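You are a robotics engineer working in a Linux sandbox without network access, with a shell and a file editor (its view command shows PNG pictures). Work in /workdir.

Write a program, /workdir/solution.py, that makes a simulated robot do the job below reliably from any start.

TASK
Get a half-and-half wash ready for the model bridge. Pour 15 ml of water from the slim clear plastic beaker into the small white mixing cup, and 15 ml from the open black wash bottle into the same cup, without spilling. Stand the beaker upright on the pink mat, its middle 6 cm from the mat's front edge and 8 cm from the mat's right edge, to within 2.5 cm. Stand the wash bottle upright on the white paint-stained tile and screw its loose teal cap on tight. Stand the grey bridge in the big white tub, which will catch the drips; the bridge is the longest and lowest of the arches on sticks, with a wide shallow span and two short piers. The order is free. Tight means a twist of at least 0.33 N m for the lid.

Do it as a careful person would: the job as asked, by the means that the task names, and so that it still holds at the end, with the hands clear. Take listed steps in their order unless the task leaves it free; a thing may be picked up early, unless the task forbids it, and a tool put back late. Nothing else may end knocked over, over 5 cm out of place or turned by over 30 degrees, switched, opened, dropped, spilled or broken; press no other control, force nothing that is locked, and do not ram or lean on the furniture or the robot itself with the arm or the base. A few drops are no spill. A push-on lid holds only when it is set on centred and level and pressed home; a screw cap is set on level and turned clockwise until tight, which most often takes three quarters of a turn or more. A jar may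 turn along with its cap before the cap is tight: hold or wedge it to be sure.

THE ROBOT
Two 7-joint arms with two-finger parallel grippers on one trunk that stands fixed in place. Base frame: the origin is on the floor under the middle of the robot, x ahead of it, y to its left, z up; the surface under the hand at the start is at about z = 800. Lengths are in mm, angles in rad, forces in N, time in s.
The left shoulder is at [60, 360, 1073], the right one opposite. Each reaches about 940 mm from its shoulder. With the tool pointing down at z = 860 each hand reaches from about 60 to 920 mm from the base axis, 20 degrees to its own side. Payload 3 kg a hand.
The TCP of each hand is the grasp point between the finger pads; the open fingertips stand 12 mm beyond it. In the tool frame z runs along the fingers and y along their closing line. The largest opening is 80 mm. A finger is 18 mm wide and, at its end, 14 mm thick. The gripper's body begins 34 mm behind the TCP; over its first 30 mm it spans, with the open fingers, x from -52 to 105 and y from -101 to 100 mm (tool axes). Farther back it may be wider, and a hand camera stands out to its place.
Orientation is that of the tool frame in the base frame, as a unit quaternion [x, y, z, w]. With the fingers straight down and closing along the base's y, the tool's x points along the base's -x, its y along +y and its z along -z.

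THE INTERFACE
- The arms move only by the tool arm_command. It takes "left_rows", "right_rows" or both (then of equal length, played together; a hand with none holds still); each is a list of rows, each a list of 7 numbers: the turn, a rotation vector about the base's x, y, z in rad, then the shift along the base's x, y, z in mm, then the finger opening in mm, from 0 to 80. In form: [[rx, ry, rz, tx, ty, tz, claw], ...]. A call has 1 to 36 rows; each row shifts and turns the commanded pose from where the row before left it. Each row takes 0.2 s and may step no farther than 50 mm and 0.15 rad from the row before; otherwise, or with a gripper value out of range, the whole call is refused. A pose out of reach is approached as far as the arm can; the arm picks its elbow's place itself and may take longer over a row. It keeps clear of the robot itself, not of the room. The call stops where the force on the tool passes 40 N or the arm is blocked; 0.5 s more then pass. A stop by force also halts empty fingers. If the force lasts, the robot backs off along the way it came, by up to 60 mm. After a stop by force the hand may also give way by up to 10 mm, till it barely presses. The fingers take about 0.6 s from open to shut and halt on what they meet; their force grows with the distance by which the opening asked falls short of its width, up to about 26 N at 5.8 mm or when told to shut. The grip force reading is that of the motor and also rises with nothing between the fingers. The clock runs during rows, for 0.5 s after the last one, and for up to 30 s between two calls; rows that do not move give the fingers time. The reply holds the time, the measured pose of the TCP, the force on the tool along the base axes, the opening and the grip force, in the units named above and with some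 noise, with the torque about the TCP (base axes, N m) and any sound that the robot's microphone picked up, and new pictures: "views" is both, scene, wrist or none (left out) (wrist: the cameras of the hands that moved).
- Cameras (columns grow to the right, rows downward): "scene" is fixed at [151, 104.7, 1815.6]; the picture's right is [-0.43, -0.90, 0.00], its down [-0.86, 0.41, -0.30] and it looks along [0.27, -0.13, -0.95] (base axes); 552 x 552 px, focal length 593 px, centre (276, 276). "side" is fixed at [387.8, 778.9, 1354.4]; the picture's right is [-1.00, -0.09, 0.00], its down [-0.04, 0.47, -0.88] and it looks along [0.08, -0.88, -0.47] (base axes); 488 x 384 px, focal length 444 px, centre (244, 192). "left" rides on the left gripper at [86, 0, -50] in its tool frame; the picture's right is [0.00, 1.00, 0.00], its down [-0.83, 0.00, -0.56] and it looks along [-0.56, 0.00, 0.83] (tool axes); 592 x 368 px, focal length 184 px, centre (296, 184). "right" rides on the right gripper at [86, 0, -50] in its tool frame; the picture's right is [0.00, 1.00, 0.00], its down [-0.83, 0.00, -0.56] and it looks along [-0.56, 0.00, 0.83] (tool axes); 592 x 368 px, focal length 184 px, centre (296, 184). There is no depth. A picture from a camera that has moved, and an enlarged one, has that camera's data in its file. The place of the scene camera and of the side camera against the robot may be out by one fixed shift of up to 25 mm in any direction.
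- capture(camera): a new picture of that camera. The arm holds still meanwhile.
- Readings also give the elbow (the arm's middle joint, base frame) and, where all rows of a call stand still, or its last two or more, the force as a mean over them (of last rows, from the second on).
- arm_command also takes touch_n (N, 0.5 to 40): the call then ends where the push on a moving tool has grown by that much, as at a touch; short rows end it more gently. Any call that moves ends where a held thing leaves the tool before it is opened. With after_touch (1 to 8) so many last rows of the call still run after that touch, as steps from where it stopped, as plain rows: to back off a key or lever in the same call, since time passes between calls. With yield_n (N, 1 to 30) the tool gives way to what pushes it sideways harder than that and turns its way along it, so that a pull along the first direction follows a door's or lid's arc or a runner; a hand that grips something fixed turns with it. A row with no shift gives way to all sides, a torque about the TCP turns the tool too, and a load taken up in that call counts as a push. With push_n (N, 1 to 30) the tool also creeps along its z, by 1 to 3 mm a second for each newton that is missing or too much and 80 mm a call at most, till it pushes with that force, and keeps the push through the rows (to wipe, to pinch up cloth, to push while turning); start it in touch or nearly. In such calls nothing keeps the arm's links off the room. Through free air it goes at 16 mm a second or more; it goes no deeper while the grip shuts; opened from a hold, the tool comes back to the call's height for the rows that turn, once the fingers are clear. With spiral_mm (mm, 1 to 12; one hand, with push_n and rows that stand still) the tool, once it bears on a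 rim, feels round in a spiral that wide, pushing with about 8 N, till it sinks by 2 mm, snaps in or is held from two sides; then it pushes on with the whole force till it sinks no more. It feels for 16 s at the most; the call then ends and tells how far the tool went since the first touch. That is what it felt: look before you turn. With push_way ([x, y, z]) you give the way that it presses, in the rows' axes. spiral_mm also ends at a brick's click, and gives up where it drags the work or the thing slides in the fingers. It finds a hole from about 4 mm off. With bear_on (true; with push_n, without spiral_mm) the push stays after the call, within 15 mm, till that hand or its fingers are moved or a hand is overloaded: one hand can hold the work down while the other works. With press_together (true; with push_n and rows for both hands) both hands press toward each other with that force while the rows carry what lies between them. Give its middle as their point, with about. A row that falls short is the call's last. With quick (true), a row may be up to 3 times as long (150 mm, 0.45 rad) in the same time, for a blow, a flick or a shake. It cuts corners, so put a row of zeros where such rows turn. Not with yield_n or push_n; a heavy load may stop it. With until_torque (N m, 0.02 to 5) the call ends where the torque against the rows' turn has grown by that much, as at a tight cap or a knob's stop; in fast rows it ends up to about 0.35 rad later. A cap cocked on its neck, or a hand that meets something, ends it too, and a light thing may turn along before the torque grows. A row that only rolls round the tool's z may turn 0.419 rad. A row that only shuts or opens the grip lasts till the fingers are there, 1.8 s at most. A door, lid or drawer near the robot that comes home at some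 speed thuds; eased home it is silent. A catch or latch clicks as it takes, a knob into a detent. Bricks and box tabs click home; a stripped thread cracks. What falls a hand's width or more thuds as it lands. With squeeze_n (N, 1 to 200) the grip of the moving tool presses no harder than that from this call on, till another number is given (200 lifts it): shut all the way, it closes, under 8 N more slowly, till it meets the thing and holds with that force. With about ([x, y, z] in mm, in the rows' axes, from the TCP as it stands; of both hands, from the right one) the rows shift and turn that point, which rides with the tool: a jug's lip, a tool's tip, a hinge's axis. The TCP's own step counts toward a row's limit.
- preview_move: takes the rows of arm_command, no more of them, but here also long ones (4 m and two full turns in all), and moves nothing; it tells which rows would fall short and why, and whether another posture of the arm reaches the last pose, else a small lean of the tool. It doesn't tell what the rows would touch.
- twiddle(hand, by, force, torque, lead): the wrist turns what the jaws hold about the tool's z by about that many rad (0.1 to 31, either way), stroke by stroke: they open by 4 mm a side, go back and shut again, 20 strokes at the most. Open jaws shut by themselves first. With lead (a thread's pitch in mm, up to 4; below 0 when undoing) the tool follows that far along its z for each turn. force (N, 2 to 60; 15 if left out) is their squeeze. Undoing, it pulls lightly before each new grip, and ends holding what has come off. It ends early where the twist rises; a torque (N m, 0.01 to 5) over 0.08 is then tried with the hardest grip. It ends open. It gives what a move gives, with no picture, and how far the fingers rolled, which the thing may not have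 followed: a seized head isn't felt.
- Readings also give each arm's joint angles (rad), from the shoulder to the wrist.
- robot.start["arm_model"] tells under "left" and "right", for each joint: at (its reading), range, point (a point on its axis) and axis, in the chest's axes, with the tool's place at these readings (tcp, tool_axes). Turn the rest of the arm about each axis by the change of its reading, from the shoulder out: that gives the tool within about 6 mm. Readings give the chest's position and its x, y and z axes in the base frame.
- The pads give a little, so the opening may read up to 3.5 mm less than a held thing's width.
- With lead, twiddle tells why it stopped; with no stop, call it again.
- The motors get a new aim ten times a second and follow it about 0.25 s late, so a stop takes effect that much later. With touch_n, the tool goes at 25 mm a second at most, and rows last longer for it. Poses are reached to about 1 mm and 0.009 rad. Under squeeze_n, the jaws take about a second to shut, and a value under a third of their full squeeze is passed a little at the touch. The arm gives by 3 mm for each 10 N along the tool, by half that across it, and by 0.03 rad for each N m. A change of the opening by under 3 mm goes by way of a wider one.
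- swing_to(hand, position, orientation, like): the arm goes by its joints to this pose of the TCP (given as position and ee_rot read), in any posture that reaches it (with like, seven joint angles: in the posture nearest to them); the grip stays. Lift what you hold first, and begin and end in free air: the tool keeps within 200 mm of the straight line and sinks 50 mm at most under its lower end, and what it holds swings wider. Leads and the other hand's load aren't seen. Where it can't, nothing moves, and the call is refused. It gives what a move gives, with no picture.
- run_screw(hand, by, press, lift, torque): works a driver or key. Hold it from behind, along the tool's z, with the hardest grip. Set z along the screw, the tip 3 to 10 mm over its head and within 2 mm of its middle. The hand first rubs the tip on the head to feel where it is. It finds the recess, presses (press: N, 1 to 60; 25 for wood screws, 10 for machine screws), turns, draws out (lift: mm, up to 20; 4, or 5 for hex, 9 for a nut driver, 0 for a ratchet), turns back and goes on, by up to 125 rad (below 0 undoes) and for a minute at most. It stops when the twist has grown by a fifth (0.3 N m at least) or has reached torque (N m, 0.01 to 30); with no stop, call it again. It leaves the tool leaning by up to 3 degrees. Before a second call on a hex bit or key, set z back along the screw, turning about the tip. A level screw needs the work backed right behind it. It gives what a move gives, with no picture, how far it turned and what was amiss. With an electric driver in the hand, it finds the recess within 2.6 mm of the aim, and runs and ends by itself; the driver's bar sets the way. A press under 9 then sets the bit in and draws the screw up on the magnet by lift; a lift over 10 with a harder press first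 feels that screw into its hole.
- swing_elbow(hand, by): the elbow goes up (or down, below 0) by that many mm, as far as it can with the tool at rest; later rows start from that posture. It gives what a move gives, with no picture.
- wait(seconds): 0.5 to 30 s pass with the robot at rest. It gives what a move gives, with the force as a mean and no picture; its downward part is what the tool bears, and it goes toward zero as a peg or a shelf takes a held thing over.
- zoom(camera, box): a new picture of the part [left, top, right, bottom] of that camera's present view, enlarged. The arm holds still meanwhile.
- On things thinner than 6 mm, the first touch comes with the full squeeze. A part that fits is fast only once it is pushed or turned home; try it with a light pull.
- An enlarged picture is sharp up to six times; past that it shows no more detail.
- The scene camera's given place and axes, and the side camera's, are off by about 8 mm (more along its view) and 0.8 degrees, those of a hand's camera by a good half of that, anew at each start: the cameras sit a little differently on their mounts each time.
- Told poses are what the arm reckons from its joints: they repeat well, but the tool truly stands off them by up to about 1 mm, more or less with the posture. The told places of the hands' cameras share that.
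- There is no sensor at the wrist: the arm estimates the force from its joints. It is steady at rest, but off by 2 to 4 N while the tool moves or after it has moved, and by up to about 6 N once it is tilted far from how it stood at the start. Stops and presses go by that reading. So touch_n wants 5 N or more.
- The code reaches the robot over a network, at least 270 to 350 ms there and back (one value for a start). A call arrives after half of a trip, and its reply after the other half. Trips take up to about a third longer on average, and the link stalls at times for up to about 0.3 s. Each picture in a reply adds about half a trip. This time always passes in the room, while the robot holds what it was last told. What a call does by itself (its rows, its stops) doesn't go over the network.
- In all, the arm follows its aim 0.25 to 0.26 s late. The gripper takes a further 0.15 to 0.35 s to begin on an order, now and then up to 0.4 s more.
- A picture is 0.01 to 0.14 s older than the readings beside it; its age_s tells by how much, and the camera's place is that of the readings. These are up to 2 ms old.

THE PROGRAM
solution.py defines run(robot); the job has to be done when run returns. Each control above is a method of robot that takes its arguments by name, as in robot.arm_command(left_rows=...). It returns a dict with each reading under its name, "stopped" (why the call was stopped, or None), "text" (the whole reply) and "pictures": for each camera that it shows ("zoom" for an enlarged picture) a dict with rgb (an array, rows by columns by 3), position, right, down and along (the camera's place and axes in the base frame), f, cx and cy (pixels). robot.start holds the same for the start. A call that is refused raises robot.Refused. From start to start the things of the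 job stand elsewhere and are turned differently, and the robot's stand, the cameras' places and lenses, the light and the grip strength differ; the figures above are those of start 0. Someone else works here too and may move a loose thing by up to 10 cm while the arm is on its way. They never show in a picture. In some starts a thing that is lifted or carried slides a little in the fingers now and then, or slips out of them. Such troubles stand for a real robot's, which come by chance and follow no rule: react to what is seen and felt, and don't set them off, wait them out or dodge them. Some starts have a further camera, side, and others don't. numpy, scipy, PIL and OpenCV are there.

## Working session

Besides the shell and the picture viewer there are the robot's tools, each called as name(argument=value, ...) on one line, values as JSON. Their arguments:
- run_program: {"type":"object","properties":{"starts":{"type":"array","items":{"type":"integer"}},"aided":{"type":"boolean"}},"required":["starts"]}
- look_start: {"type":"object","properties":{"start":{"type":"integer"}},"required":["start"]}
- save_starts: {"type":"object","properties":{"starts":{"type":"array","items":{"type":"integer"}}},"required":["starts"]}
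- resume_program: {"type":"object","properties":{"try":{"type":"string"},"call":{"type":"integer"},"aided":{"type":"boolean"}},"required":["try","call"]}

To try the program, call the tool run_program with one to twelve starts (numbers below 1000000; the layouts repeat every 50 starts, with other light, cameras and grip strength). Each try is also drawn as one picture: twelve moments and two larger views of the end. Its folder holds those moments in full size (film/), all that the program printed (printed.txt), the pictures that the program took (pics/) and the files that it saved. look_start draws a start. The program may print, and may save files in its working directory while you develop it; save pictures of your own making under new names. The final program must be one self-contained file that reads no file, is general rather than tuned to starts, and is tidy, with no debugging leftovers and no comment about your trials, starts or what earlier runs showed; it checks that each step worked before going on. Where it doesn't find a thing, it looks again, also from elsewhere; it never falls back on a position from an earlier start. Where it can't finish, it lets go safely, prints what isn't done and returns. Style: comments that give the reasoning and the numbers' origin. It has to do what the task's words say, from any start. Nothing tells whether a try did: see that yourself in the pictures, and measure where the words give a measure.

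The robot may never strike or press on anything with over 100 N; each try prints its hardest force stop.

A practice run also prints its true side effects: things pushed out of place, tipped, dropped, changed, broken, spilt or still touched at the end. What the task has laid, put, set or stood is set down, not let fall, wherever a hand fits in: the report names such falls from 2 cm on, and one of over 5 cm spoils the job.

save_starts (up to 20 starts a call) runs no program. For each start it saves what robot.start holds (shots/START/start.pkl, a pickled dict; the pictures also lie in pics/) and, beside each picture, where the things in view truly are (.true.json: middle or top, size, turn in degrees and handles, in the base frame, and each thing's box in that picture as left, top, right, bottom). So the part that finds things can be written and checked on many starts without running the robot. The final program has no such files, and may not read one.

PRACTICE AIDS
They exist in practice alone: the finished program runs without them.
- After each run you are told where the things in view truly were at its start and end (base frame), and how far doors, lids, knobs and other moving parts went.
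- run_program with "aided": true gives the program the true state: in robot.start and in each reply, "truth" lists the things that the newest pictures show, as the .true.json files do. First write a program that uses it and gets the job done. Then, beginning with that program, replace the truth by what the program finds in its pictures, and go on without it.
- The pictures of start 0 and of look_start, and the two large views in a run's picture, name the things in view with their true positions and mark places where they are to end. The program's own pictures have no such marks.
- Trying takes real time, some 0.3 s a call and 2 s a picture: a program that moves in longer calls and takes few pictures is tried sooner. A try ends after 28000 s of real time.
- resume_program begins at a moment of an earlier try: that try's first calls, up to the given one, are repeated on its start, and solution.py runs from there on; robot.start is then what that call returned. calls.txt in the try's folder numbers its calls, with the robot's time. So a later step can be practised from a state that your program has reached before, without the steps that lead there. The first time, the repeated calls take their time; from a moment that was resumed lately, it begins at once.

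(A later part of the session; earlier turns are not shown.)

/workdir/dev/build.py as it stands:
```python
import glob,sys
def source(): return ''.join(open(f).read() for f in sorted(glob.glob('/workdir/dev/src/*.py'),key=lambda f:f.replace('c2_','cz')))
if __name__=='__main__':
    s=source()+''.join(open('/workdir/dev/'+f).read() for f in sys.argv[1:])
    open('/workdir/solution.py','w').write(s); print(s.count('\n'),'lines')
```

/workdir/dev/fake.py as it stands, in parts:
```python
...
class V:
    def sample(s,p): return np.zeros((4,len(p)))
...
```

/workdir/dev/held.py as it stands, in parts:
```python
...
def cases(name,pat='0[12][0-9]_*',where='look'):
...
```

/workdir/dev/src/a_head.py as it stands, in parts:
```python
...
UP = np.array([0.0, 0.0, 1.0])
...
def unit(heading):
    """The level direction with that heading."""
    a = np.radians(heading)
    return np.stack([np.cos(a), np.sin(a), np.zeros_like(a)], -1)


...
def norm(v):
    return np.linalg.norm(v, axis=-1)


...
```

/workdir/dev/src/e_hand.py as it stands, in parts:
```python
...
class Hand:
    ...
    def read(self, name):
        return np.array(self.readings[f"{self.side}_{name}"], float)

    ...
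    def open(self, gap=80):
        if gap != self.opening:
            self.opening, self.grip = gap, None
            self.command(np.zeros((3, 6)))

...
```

View /workdir/v/c.png

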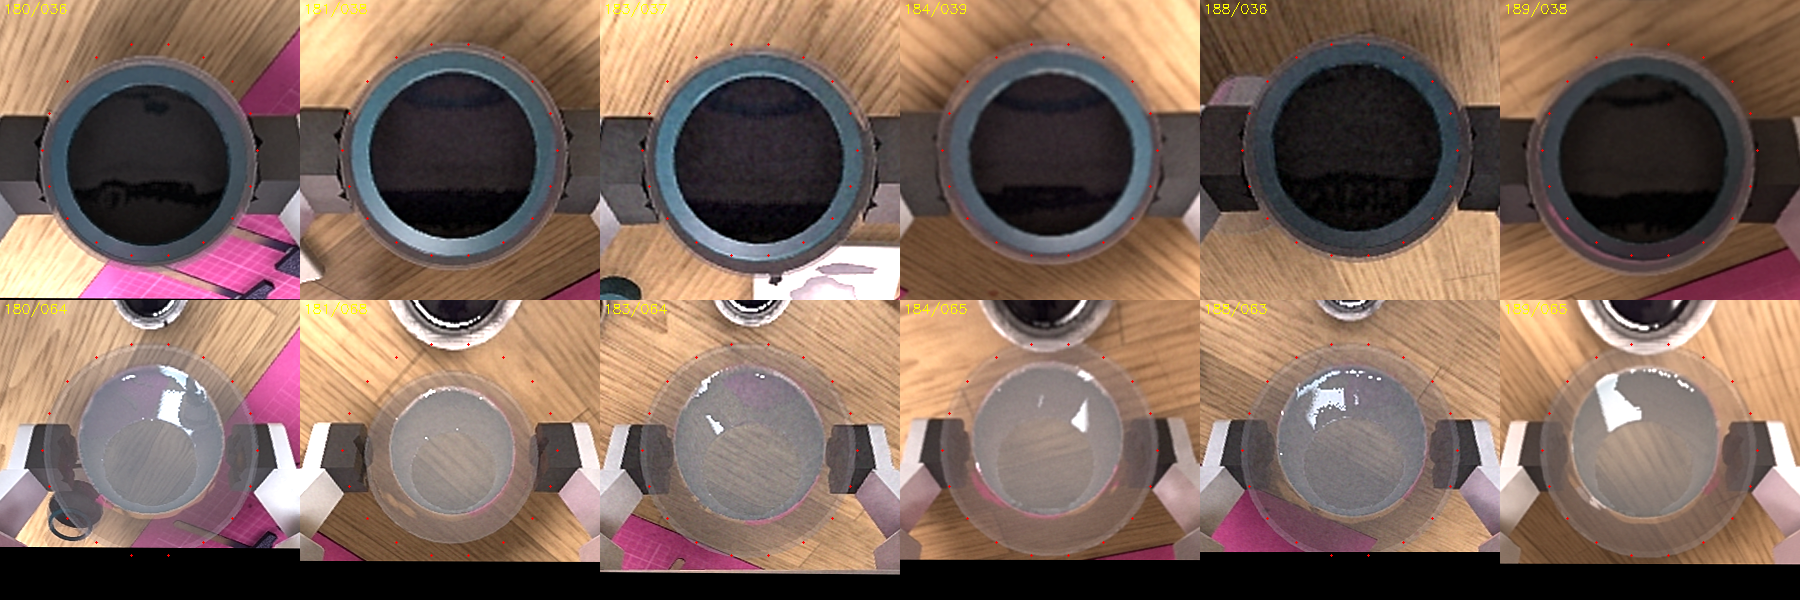

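```bash
cd /workdir/dev; cat > held2.py <<'E'
from held import *
import time
for name,r,h,step in (('beaker',27.5,72,.12),('bottle',17,73.5,.12)):
    out=[]
    for tag,v,W,true,dt,pitch in cases(name):
        ways=unit(np.arange(0,360,4)); t=time.time()
        sh=np.mgrid[-8:8.1:.5,-1.5:1.6:.75,-10:10.1:.5].reshape(3,-1).T
        i,o=[v.sample(W(sh[:,None]+h*UP+(r+e)*ways)) for e in (-.7,.7)]
        w=i[3]*o[3]; sc=(np.tanh((i[1]-o[1])/.3)*w).sum(1)/w.sum(1); best=sh[sc.argmax()]; m=sc.max()
        B=v.sample(W(h*UP+.85*r*ways)); bare=((B[1]<.07)*B[3]).sum()/B[3].sum()
        out.append([*(best-true),m,bare,time.time()-t])
        if m<.22 or bare>.05 or norm(best)>3.5 or norm(true)>2.5 or abs(dt)>2: print(name,tag,best,true,dt,'%.2f %.2f'%(m,bare),pitch)
    out=np.array(out); print(name,len(out),np.percentile(out,[0,5,50,95,100],axis=0),sep='\n')
E
python3 held2.py | cut -c1-120 | tail -50
```

```text
bottle 155/036 [-3.  0.  9.] [0.5 0.1 0.1] 0.0 0.92 0.00 62
bottle 155/038 [-3.   -0.75 10.  ] [0.5 0.  0.7] 0.0 0.79 0.00 62
bottle 156/037 [-2.5  -0.75  9.5 ] [ 0.2 -0.2 -0.2] 0.0 0.87 0.00 62
bottle 156/039 [-3.   -0.75 10.  ] [ 0.1 -0.4 -0.3] 0.0 0.82 0.00 62
bottle 158/036 [-2.  0. 10.] [2.1 0.1 0.6] -1.0 0.88 0.00 62
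bottle 158/038 [0.  0.  8.5] [2.  0.5 0.7] 0.0 0.77 0.00 62
bottle 159/036 [-3.5  0.  10. ] [-0.2  0.4 -0.4] 0.0 0.80 0.00 62
bottle 159/038 [-1.5  0.  10. ] [ 0.6  0.2 -0.3] 0.0 0.82 0.00 62
bottle 159/041 [-6.5   0.75  1.5 ] [-0.3  0.4 -0.7] 0.0 0.65 0.00 62
bottle 162/044 [1.  1.5 2.5] [-1.2  0.2 -0.5] 0.0 0.75 0.07 62
bottle 164/038 [1.5  0.75 7.  ] [ 0.2 -0.1 -0. ] 0.0 0.71 0.00 62
bottle 164/043 [1.5  0.75 6.5 ] [ 0.9 -0.5 -0.1] 0.0 0.64 0.02 62
bottle 164/046 [1.5  0.75 6.5 ] [ 0.8 -0.4 -0.4] 0.0 0.65 0.00 62
bottle 165/038 [-3.  -1.5 10. ] [0.9 0.4 0.3] 1.0 0.92 0.00 62
bottle 166/037 [ 0.  -1.5  5. ] [ 0.  -0.4  0.8] 0.0 0.82 0.01 62
bottle 169/037 [-1.5  0.   8. ] [ 0.1 -0.3 -0.4] 0.0 0.90 0.00 62
bottle 170/037 [-2.    0.75 10.  ] [-0.6  0.1 -0.2] 0.0 0.80 0.00 62
bottle 170/039 [-0.5   0.75  9.5 ] [-0.8  0.   0.4] 1.0 0.81 0.00 62
bottle 173/037 [-2.5   0.75  9.5 ] [ 0.2  0.  -0.6] 0.0 0.85 0.00 62
bottle 173/039 [-1.5  -0.75  9.  ] [ 0.7  0.4 -0.3] 0.0 0.72 0.00 62
bottle 174/103 [-3.5  0.  10. ] [-1.5 -0.2 -0.6] 0.0 0.89 0.00 62
bottle 175/037 [-1.   1.5 10. ] [ 2.  -0.3 -0.2] 0.0 0.94 0.00 62
bottle 175/039 [-1.    0.75  8.5 ] [ 1.   0.1 -0.2] 0.0 0.92 0.00 62
bottle 176/037 [-2.  0. 10.] [1.1 0.6 0.1] 0.0 0.90 0.00 62
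bottle 176/039 [-1.5  -0.75 10.  ] [ 0.9  0.  -0.1] 0.0 0.77 0.00 62
bottle 177/037 [-3.5  -0.75 10.  ] [-0.2 -0.4 -0.2] 0.0 0.92 0.00 62
bottle 178/037 [-2.5  0.   9.5] [ 1.6 -0.6 -1. ] 0.0 0.87 0.00 62
bottle 180/036 [-4.   0.   8.5] [-0.6  0.4 -0.4] 0.0 0.91 0.00 62
bottle 180/038 [-2.  0.  7.] [-1.  -0.5  0.5] 0.0 0.82 0.00 62
bottle 181/036 [-3.    0.75 10.  ] [-0.2  0.4 -0.4] 0.0 0.96 0.00 62
bottle 181/038 [-2.5  0.  10. ] [-0.3 -0.4 -0.8] 0.0 0.94 0.00 62
bottle 182/039 [-2.   -0.75  9.5 ] [-0.8 -0.4 -0.8] 0.0 0.75 0.00 62
bottle 183/037 [-2.5   0.75  8.5 ] [ 0.4 -0.4 -0.1] 0.0 0.94 0.00 62
bottle 183/039 [-2.5  0.   9.5] [ 0.1 -0.5 -0.2] 0.0 0.92 0.00 62
bottle 184/037 [-2.5   0.75 10.  ] [ 1.5  0.2 -1. ] -4.0 0.93 0.00 62
bottle 184/039 [-2.5   0.75 10.  ] [ 1.1  0.4 -0.7] -4.0 0.91 0.00 62
bottle 187/039 [-1.5  0.   8. ] [ 0.  -0.7 -0.2] 0.0 0.85 0.00 62
bottle 188/036 [-1.5   0.75 10.  ] [ 0.3 -0.  -0.2] 0.0 0.91 0.00 62
bottle 188/038 [-0.5   0.75  9.  ] [ 0.7 -0.  -0.6] 0.0 0.86 0.00 62
bottle 189/036 [-3.  0. 10.] [ 0.3 -0.7  0.2] 0.0 0.86 0.00 62
bottle 189/038 [-3.   0.   9.5] [ 0.4 -0.   0.6] 0.0 0.83 0.00 62
bottle 192/037 [-2.5  0.   9. ] [-0.8  0.3 -0.3] 0.0 0.93 0.00 62
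bottle 192/039 [-2.5  0.   9. ] [-0.7  0.3  0.2] 0.0 0.89 0.00 62
bottle
71
[[-6.2  -1.9  -0.9   0.64  0.    0.09]
 [-3.95 -1.15 -0.4   0.69  0.    0.1 ]
 [-1.6   0.1   8.7   0.86  0.    0.12]
 [ 1.35  1.2  10.65  0.94  0.    0.15]
 [ 2.2   1.8  11.2   0.96  0.17  0.15]]
```

```bash
cd /workdir/dev; cat > held2.py <<'E'
from held import *
import time
for name,r,h,mix in (('beaker',27.5,72,(0,1)),('bottle',13.7,75,(-.2,0))):
    out=[]
    for tag,v,W,true,dt,pitch in cases(name):
        ways=unit(np.arange(0,360,4)); t=time.time()
        sh=np.mgrid[-8:8.1:.5,-1.5:1.6:.75,-10:10.1:.5].reshape(3,-1).T
        i,o=[v.sample(W(sh[:,None]+h*UP+(r+e)*ways)) for e in (-.7,.7)]
        w=i[3]*o[3]; sc=(np.tanh(np.tensordot(mix,(i-o)[:2],1)/.3)*w).sum(1)/w.sum(1); best=sh[sc.argmax()]; m=sc.max()
        B=v.sample(W(h*UP+.85*r*ways)); bare=((B[1]<.07)*B[3]).sum()/B[3].sum()
        out.append([*(best-true),m,bare,time.time()-t])
        if m<.2 or norm(best)>3.5 or norm(true)>2.5 or abs(dt)>2: print(name,tag,best,true,dt,'%.2f %.2f'%(m,bare),pitch)
    out=np.array(out); print(name,len(out),np.percentile(out,[0,5,50,95,100],axis=0),sep='\n')
E
python3 held2.py | cut -c1-120 | awk '{c[$1]++} c[$1]<14 || NF<3 || /\[\[|^ \[/'
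```

```text
beaker 103/063 [-8.   0.   3.5] [ 0.6 -0.3  0.4] 0.0 0.45 0.00 62
beaker 103/065 [-7.5  0.   5. ] [ 1.1 -0.5  1. ] 0.0 0.45 0.00 62
beaker 111/065 [-8.    0.75 -0.5 ] [-0.5 -0.4 -0.3] 0.0 0.41 0.00 71
beaker 111/067 [-6.   0.  -4.5] [-0.2  0.  -0.6] 0.0 0.34 0.00 71
beaker 122/090 [-4.  0. -6.] [ 1.   0.1 -0.8] 0.0 0.41 0.00 62
beaker 122/092 [-6.  -1.5  0. ] [ 0.1 -0.3 -0.4] 0.0 0.49 0.00 62
beaker 152/066 [-7.5  0.   1.5] [-0.4  0.2 -0.2] -1.0 0.56 0.00 62
beaker 152/068 [-8.  0.  4.] [0.2 0.6 0.5] -1.0 0.45 0.00 62
beaker 154/064 [-3.  -1.5 -9. ] [0.9 0.6 0.1] 0.0 0.48 0.00 62
beaker 154/066 [-2.5 -1.5 -9.5] [1.2 0.2 0.1] 0.0 0.47 0.00 62
beaker 155/066 [-7.5 -1.5  3. ] [-0.   0.5 -0.2] 1.0 0.54 0.00 62
beaker 155/068 [-7.   -0.75  1.  ] [-0.3  0.1 -0.1] 0.0 0.51 0.00 62
beaker 156/063 [-2.5 -1.5 -4.5] [1.8 0.1 0.5] 0.0 0.60 0.00 62
beaker
74
[[ -9.    -2.3  -10.8    0.32   0.     0.09]
 [ -8.6   -2.    -9.84   0.38   0.     0.09]
 [ -6.25  -0.23   0.85   0.48   0.     0.1 ]
 [ -0.37   1.27   7.93   0.61   0.     0.15]
 [  0.6    1.8   26.     0.65   1.     0.17]]
bottle 103/035 [ 0.  0. -4.] [ 0.5 -0.3 -1.6] 0.0 0.66 0.00 62
bottle 111/035 [-0.5   0.75 -5.  ] [-0.   0.3 -0.6] -1.0 0.66 0.00 62
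bottle 152/036 [ 2.  0. -4.] [ 1.3  0.4 -0.4] 0.0 0.68 0.00 62
bottle 152/038 [ 1.5  0.  -5. ] [1.2 0.3 0.2] 0.0 0.69 0.00 62
bottle 154/036 [ 1.5   0.75 -4.  ] [ 1.3  0.2 -0.1] 0.0 0.64 0.00 62
bottle 154/043 [ 0.5  0.  -5.5] [ 0.9  0.2 -0.4] 0.0 0.61 0.00 62
bottle 155/036 [-0.5   0.75 -4.  ] [0.5 0.1 0.1] 0.0 0.64 0.00 62
bottle 155/038 [-4.    0.75  9.  ] [0.5 0.  0.7] 0.0 0.48 0.00 62
bottle 158/038 [-1.  0.  6.] [2.  0.5 0.7] 0.0 0.68 0.00 62
bottle 159/038 [-2.5  0.   9. ] [ 0.6  0.2 -0.3] 0.0 0.52 0.00 62
bottle 159/041 [-3.   0.   3.5] [-0.3  0.4 -0.7] 0.0 0.71 0.49 62
bottle 162/044 [ 0.   1.5 -6. ] [-1.2  0.2 -0.5] 0.0 0.60 0.19 62
bottle 164/043 [ 1.    0.75 -7.5 ] [ 0.9 -0.5 -0.1] 0.0 0.61 0.13 62
bottle
71
[[-4.5  -1.55 -7.4   0.47  0.    0.09]
 [-2.85 -1.23 -5.15  0.54  0.    0.09]
 [ 0.    0.2  -1.6   0.66  0.    0.11]
 [ 1.25  1.25  5.9   0.72  0.08  0.15]
 [ 1.6   1.4   9.3   0.76  0.49  0.16]]
```

```bash
cd /workdir/dev; cat > dips.py <<'E'
import glob,re,numpy as np
from scipy.optimize import least_squares
np.set_printoptions(precision=2,suppress=True,linewidth=200)
D={'bo':[],'be':[]}
for d in sorted(glob.glob('../runs/02[0-9]_*')+glob.glob('../runs/0[3-9]*')):
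    t=open(d+'/printed.txt').read()
    for k in D:
        s=[(float(a),float(b)) for a,b in re.findall(k+r' ([\d.]+):([-\d.]+)',t)]
        if len(s)>1 and not(k=='be' and d[-3:] in('181','188')): D[k].append((d[-3:],np.array(s)))
for k,L in D.items():
    print(k)
    X=np.array([[s[1,0]-s[0,0],s[0,1],s[1,1]] for _,s in L])
    A=np.c_[np.ones(len(X)),X[:,:2]]; 
    print(' first, dtilt, second:',sorted([(a[1],round(a[0],1),a[2]) for a in X.tolist()]))
    R=[]
    for n,s in L:
        for i in range(2,len(s)): R.append((round(s[i,0]-s[:i,0].max(),1),round(s[i,1]-s[i-1,1],1),i))
    print(' later (tilt over max so far, gain, index):',[(float(a),float(b),c) for a,b,c in sorted(R)])
E
python3 dips.py
```

```text
bo
 first, dtilt, second: [(2.2, 6.6, 12.0), (3.5, 5.6, 15.6), (5.7, 4.2, 14.8), (5.9, 4.1, 13.2), (6.1, 3.9, 14.6), (6.3, 3.8, 13.4), (6.3, 3.8, 13.6), (6.3, 3.8, 14.2), (6.4, 3.7, 13.6), (6.4, 3.7, 13.6), (6.4, 3.7, 14.3), (6.4, 3.7, 14.5), (6.6, 3.6, 12.8), (6.8, 3.5, 13.0), (6.8, 3.5, 13.0), (6.8, 3.5, 13.0), (6.8, 3.5, 13.2), (7.0, 3.4, 13.8), (7.4, 3.1, 14.2), (7.6, 3.0, 13.2)]
 later (tilt over max so far, gain, index): [(-0.8, 0.0, 2), (-0.7, 0.5, 2), (-0.7, 1.6, 2), (-0.7, 2.3, 2), (-0.5, 1.4, 2), (-0.4, 2.2, 2), (-0.3, 1.1, 2), (-0.2, -0.3, 2), (-0.1, 0.8, 2), (-0.1, 1.4, 2), (-0.1, 1.4, 2), (0.1, 2.2, 2), (0.2, 2.4, 2), (0.7, 1.2, 3), (1.1, 2.3, 3), (2.1, 4.7, 3)]
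be
 first, dtilt, second: [(3.7, 5.8, 13.8), (3.8, 5.7, 13.7), (4.0, 5.6, 15.0), (4.3, 5.4, 13.3), (4.4, 5.3, 13.1), (4.5, 5.2, 14.2), (4.5, 5.3, 14.0), (4.9, 5.0, 13.4), (5.1, 4.8, 15.6), (5.2, 4.8, 12.7), (5.2, 4.8, 13.2), (5.4, 4.6, 15.3), (5.5, 4.5, 11.9), (5.6, 4.5, 14.0), (6.3, 4.0, 11.6), (6.7, 3.7, 12.5), (6.8, 3.7, 13.7), (8.0, 2.9, 11.4)]
 later (tilt over max so far, gain, index): [(-1.3, 0.0, 2), (-1.2, 0.0, 2), (-1.2, 0.5, 2), (-1.0, 2.7, 2), (-0.7, 0.2, 2), (-0.6, -0.3, 2), (-0.6, 0.7, 2), (-0.5, 1.5, 2), (-0.5, 1.5, 2), (-0.1, 2.5, 2), (0.4, 0.9, 2), (0.4, 1.0, 3), (0.4, 1.8, 3), (0.5, 2.3, 3), (0.7, 2.5, 2), (1.0, 1.8, 3), (1.1, 3.0, 2), (1.6, 3.0, 2), (1.7, 4.1, 3)]
```

```bash
cd /workdir/dev; wc -l src/*; cat src/a_head.py src/b_view.py
```

```text
   78 src/a_head.py
  134 src/b_view.py
  153 src/c2_things.py
  117 src/c_things.py
  224 src/d_plan.py
  158 src/e_hand.py
  288 src/f_bench.py
  420 src/g_job.py
 1572 total
"""Mix a half-and-half wash, put its vessels away and stand the model bridge in the tub.

The hand cameras first survey the bench and calibrate themselves on its grain. Each step then
plans the hand, its headings and the arm's posture against a model of the bench, looks again from
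close by before it grips, pours or sets down, and checks what came of it.

Lengths are in mm, in the base frame. Headings, pitches and tilts are in degrees, joints in rad.
"""
import collections
import contextlib
import itertools

import cv2
import numpy as np
from scipy.ndimage import map_coordinates, maximum_filter1d
from scipy.optimize import least_squares
from scipy.spatial.distance import cdist
from scipy.spatial.transform import Rotation

TABLE = 800.0
MAT_THICKNESS = 2.0
BOOTH_FLOOR = 7.0
CUP_RADIUS, CUP_HEIGHT = 24.0, 42.0
MEASURE = 15.0              # ml from each vessel
DRAIN = 0.09                # per ml: how fully a dip of two seconds drains what stands above the lip
HANDS = ("left", "right")
UP = np.array([0.0, 0.0, 1.0])


class Trouble(Exception):
    """A step cannot go on as it was planned."""


class Moved(Trouble):
    """A thing has been found in a new place."""


class HemmedIn(Trouble):
    """No hand has room for what is to be done with a thing."""


# ---------------------------------------------------------------------------------- geometry

def unit(heading):
    """The level direction with that heading."""
    a = np.radians(heading)
    return np.stack([np.cos(a), np.sin(a), np.zeros_like(a)], -1)


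def aim(heading, pitch):
    """Tool axes with the camera's side toward heading and the fingers closing level.

    At pitch 0 the fingers point down; as it grows they point along the heading, camera on top.
    """
    heading, pitch = np.broadcast_arrays(np.asarray(heading, float), np.radians(pitch))
    ahead, c, s = unit(heading), np.cos(pitch)[..., None], np.sin(pitch)[..., None]
    x, z = c * ahead + s * UP, s * ahead - c * UP
    return np.stack([x, np.cross(z, x), z], -1)


def at_height(point, z):
    return np.array([point[0], point[1], z], float)


def grid(xs, ys, z):
    x, y = np.meshgrid(xs, ys, indexing="ij")
    return np.stack([x, y, np.full(x.shape, float(z))], -1)


def norm(v):
    return np.linalg.norm(v, axis=-1)


def ramp(value, zero, one):
    """A soft threshold: 0 at zero, 1 at one."""
    return np.clip((value - zero) / (one - zero), 0, 1)


# ---------------------------------------------------------------------------------- pictures

class View:
    """A picture of a hand camera, with the camera's pose corrected for how it sits on its mount."""

    def __init__(self, picture, mount, wood=(0.0, 0.0), gap=80.0, hidden=()):
        axes = np.array([picture[k] for k in ("right", "down", "along")]).T
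        axes = Rotation.from_matrix(axes).as_matrix()
        self.origin = np.array(picture["position"]) + axes @ mount[:3]
        self.axes = axes @ Rotation.from_rotvec(mount[3:]).as_matrix()
        self.rgb, self.f = picture["rgb"], picture["f"]
        self.centre = np.array([picture["cx"], picture["cy"]]) - 0.5
        self.wood, self.gap, self.hidden, self._maps = wood, gap, hidden, None

    def pixel(self, points):
        d = (points - self.origin) @ self.axes
        return self.centre + self.f * d[..., :2] / np.maximum(d[..., 2:], 1.0)

    def on_table(self, pixels):
        rays = np.c_[(pixels - self.centre) / self.f, np.ones(len(pixels))] @ self.axes.T
        return self.origin + rays * (TABLE - self.origin[2]) / rays[:, 2:]

    def sample(self, points):
        """Lightness, blueness, pinkness and visibility (0 to 1) where these points show."""
        if self._maps is None:
            self._maps = self._make_maps()
        uv = self.pixel(points).astype(np.float32).reshape(-1, 2)
        count = len(uv)
        uv = np.resize(uv, (count // 1000 + 1, 1000, 2))      # remap limits a map's sides
        values = cv2.remap(self._maps, uv, None, cv2.INTER_LINEAR).reshape(-1, 4)[:count]
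        return values.T.reshape(4, *points.shape[:-1])

    def shows(self, point, reach):
        """Whether all within reach of the point is in view, and from well above."""
        steep = norm(point - self.origin) < 1.8 * (self.origin - point)[2]
        return steep and self.sample(point + reach * unit(np.arange(0, 360, 45)))[3].min() > 0.9

    def _make_maps(self):
        # Colour ratios against the bare wood cancel exposure, shade and the camera's cast. The
        # mat is 0.75 pinker and 0.14 bluer than the wood; that share is taken out, so that
        # blueness is 0 on both, 0.3 through water, 0.45 on white or grey and 1.1 on teal.
        r, g, b = np.log(cv2.GaussianBlur(self.rgb.astype(np.float32), (0, 0), 0.6) + 4).transpose(2, 0, 1)
        pink = (r + b) / 2 - g - self.wood[1]
        blue = b - r - self.wood[0] - 0.19 * pink
        # The gripper's body and fingers, traced in the picture, in units of the focal length.
        free = np.ones(r.shape, np.float32)
        inner, outer, root = self.gap / 250 - 0.04, self.gap / 200 + 0.28, self.gap / 150 + 0.72
        for s in (-1, 1):
            shape = [(s * inner, 0.21), (s * outer, 0.21), (s * root, 0.72), (s * 2, 0.72), (s * 2, 2),
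                     (0, 2), (0, 0.72), (s * inner, 0.72)]
            cv2.fillPoly(free, [np.int32(self.centre + self.f * np.array(shape))], 0)
        for centre, radius in self.hidden:           # spheres round what the hand holds
            ball = centre + radius * aim(*np.mgrid[0:360:30, 0:181:30])[..., 2].reshape(-1, 3)
            cv2.fillConvexPoly(free, cv2.convexHull(np.int32(self.pixel(ball).clip(-3000, 3000))), 0)
        return np.dstack([(r + g + b) / 3, blue, pink, free]).astype(np.float32)


def wood_colour(pictures):
    """Blueness and pinkness of the bench's wood (red over green over blue) in one camera."""
    points = grid(np.arange(250, 600, 10), np.arange(-600, 600, 10), TABLE)
    _, blue, pink, free = np.hstack([View(p, np.zeros(6)).sample(points) for p in pictures])
    wood = (free > 0.9) & (blue < -0.25) & (np.abs(pink) < 0.15)
    return np.median(blue[wood]), np.median(pink[wood])


def grain_matches(views, search):
    """Pairs of pixels in two views that show the same patch of wood, each with a weight matrix."""
    cell, half = 1.5, 14                    # 40 mm patches hold enough grain to be told apart
    points = grid(np.arange(170, 720, cell), np.arange(-700, 700, cell), TABLE)
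    grain, usable = [], []
    for view in views:
        light, blue, pink, free = view.sample(points)
        grain.append(cv2.GaussianBlur(light, (0, 0), 0.6) - cv2.GaussianBlur(light, (0, 0), 5))
        steep = norm(points - view.origin) < 1.5 * (view.origin[2] - TABLE)
        wood = (free > 0.9) & steep & (np.abs(blue) < 0.15) & (np.abs(pink) < 0.15)
        usable.append(cv2.blur(wood.astype(np.float32), (2 * half + 7,) * 2) > 0.99)
    matches, wide = [], half + search
    for a, b in itertools.combinations(range(len(views)), 2):
        for i, j in np.argwhere((usable[a] & usable[b])[wide:-wide:half, wide:-wide:half]) * half + wide:
            fit = cv2.matchTemplate(grain[b][i - wide:i + wide + 1, j - wide:j + wide + 1],
                                    grain[a][i - half:i + half + 1, j - half:j + half + 1], cv2.TM_CCOEFF_NORMED)
            r, c = np.unravel_index(fit.argmax(), fit.shape)
            if fit[r, c] < 0.65 or min(r, c) == 0 or max(r, c) == 2 * search:
                continue
            # The peak's curvature gives its place between cells, and tells that a match says
            # little along the grain.
            n = fit[r - 1:r + 2, c - 1:c + 2].astype(float)
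            mixed = (n[2, 2] + n[0, 0] - n[0, 2] - n[2, 0]) / 4
            curve = -np.array([[n[2, 1] + n[0, 1] - 2 * n[1, 1], mixed], [mixed, n[1, 2] + n[1, 0] - 2 * n[1, 1]]])
            sharp, ways = np.linalg.eigh(curve)
            if sharp[0] < 0.002:
                continue
            shift = np.array([r, c]) - search + np.linalg.solve(curve, [n[2, 1] - n[0, 1], n[1, 2] - n[1, 0]]) / 2
            weight = (ways * np.sqrt(np.minimum(sharp / (1.02 - fit[r, c]), 1))).T
            matches.append((a, b, views[a].pixel(points[i, j]),
                            views[b].pixel(points[i, j] + at_height(shift * cell, 0)), weight))
    return matches


def calibrate(pictures, wood):
    """The shift and turn of a camera on its mount under which its views of the table agree."""
    mount = np.zeros(6)
    for search in (14, 4):
        matches = grain_matches([View(p, mount, wood) for p in pictures], search)
        if len(matches) < 40:
            raise Trouble("too little of the bench is in view to calibrate a hand camera")
        first, second, pixels_a, pixels_b, weights = map(np.array, zip(*matches))

        def misses(guess):
            miss = np.zeros((len(first), 3))
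            for k, picture in enumerate(pictures):
                view = View(picture, guess)
                miss[first == k] += view.on_table(pixels_a[first == k])
                miss[second == k] -= view.on_table(pixels_b[second == k])
            return (weights @ miss[:, :2, None]).ravel()

        for scale in (2, 0.3):
            mount = least_squares(misses, mount, loss="cauchy", f_scale=scale, x_scale=[1] * 3 + [0.003] * 3).x
    return mount


def find_mat_corner(views):
    """The front right corner of the pink mat, whose edges run along the bench's."""
    xs, ys = np.arange(300, 900, 2.0), np.arange(-800, 800, 2.0)
    _, _, pink, free = np.stack([v.sample(grid(xs, ys, TABLE + MAT_THICKNESS)) for v in views], 1)
    seen = free > 0.9
    mat = ((pink > 0.37) & seen).sum(0) > 0.5 * np.maximum(seen.sum(0), 1)
    rows = np.flatnonzero(mat.sum(1) * 2 > 500)                  # the mat is 940 wide
    if not len(rows):
        raise Trouble("the pink mat is not in view")
    columns = np.flatnonzero(mat[rows[0]:rows[0] + 60].mean(0) > 0.5)
    return np.array([xs[rows[0]] - 1, ys[columns[0]] - 1, TABLE])
```

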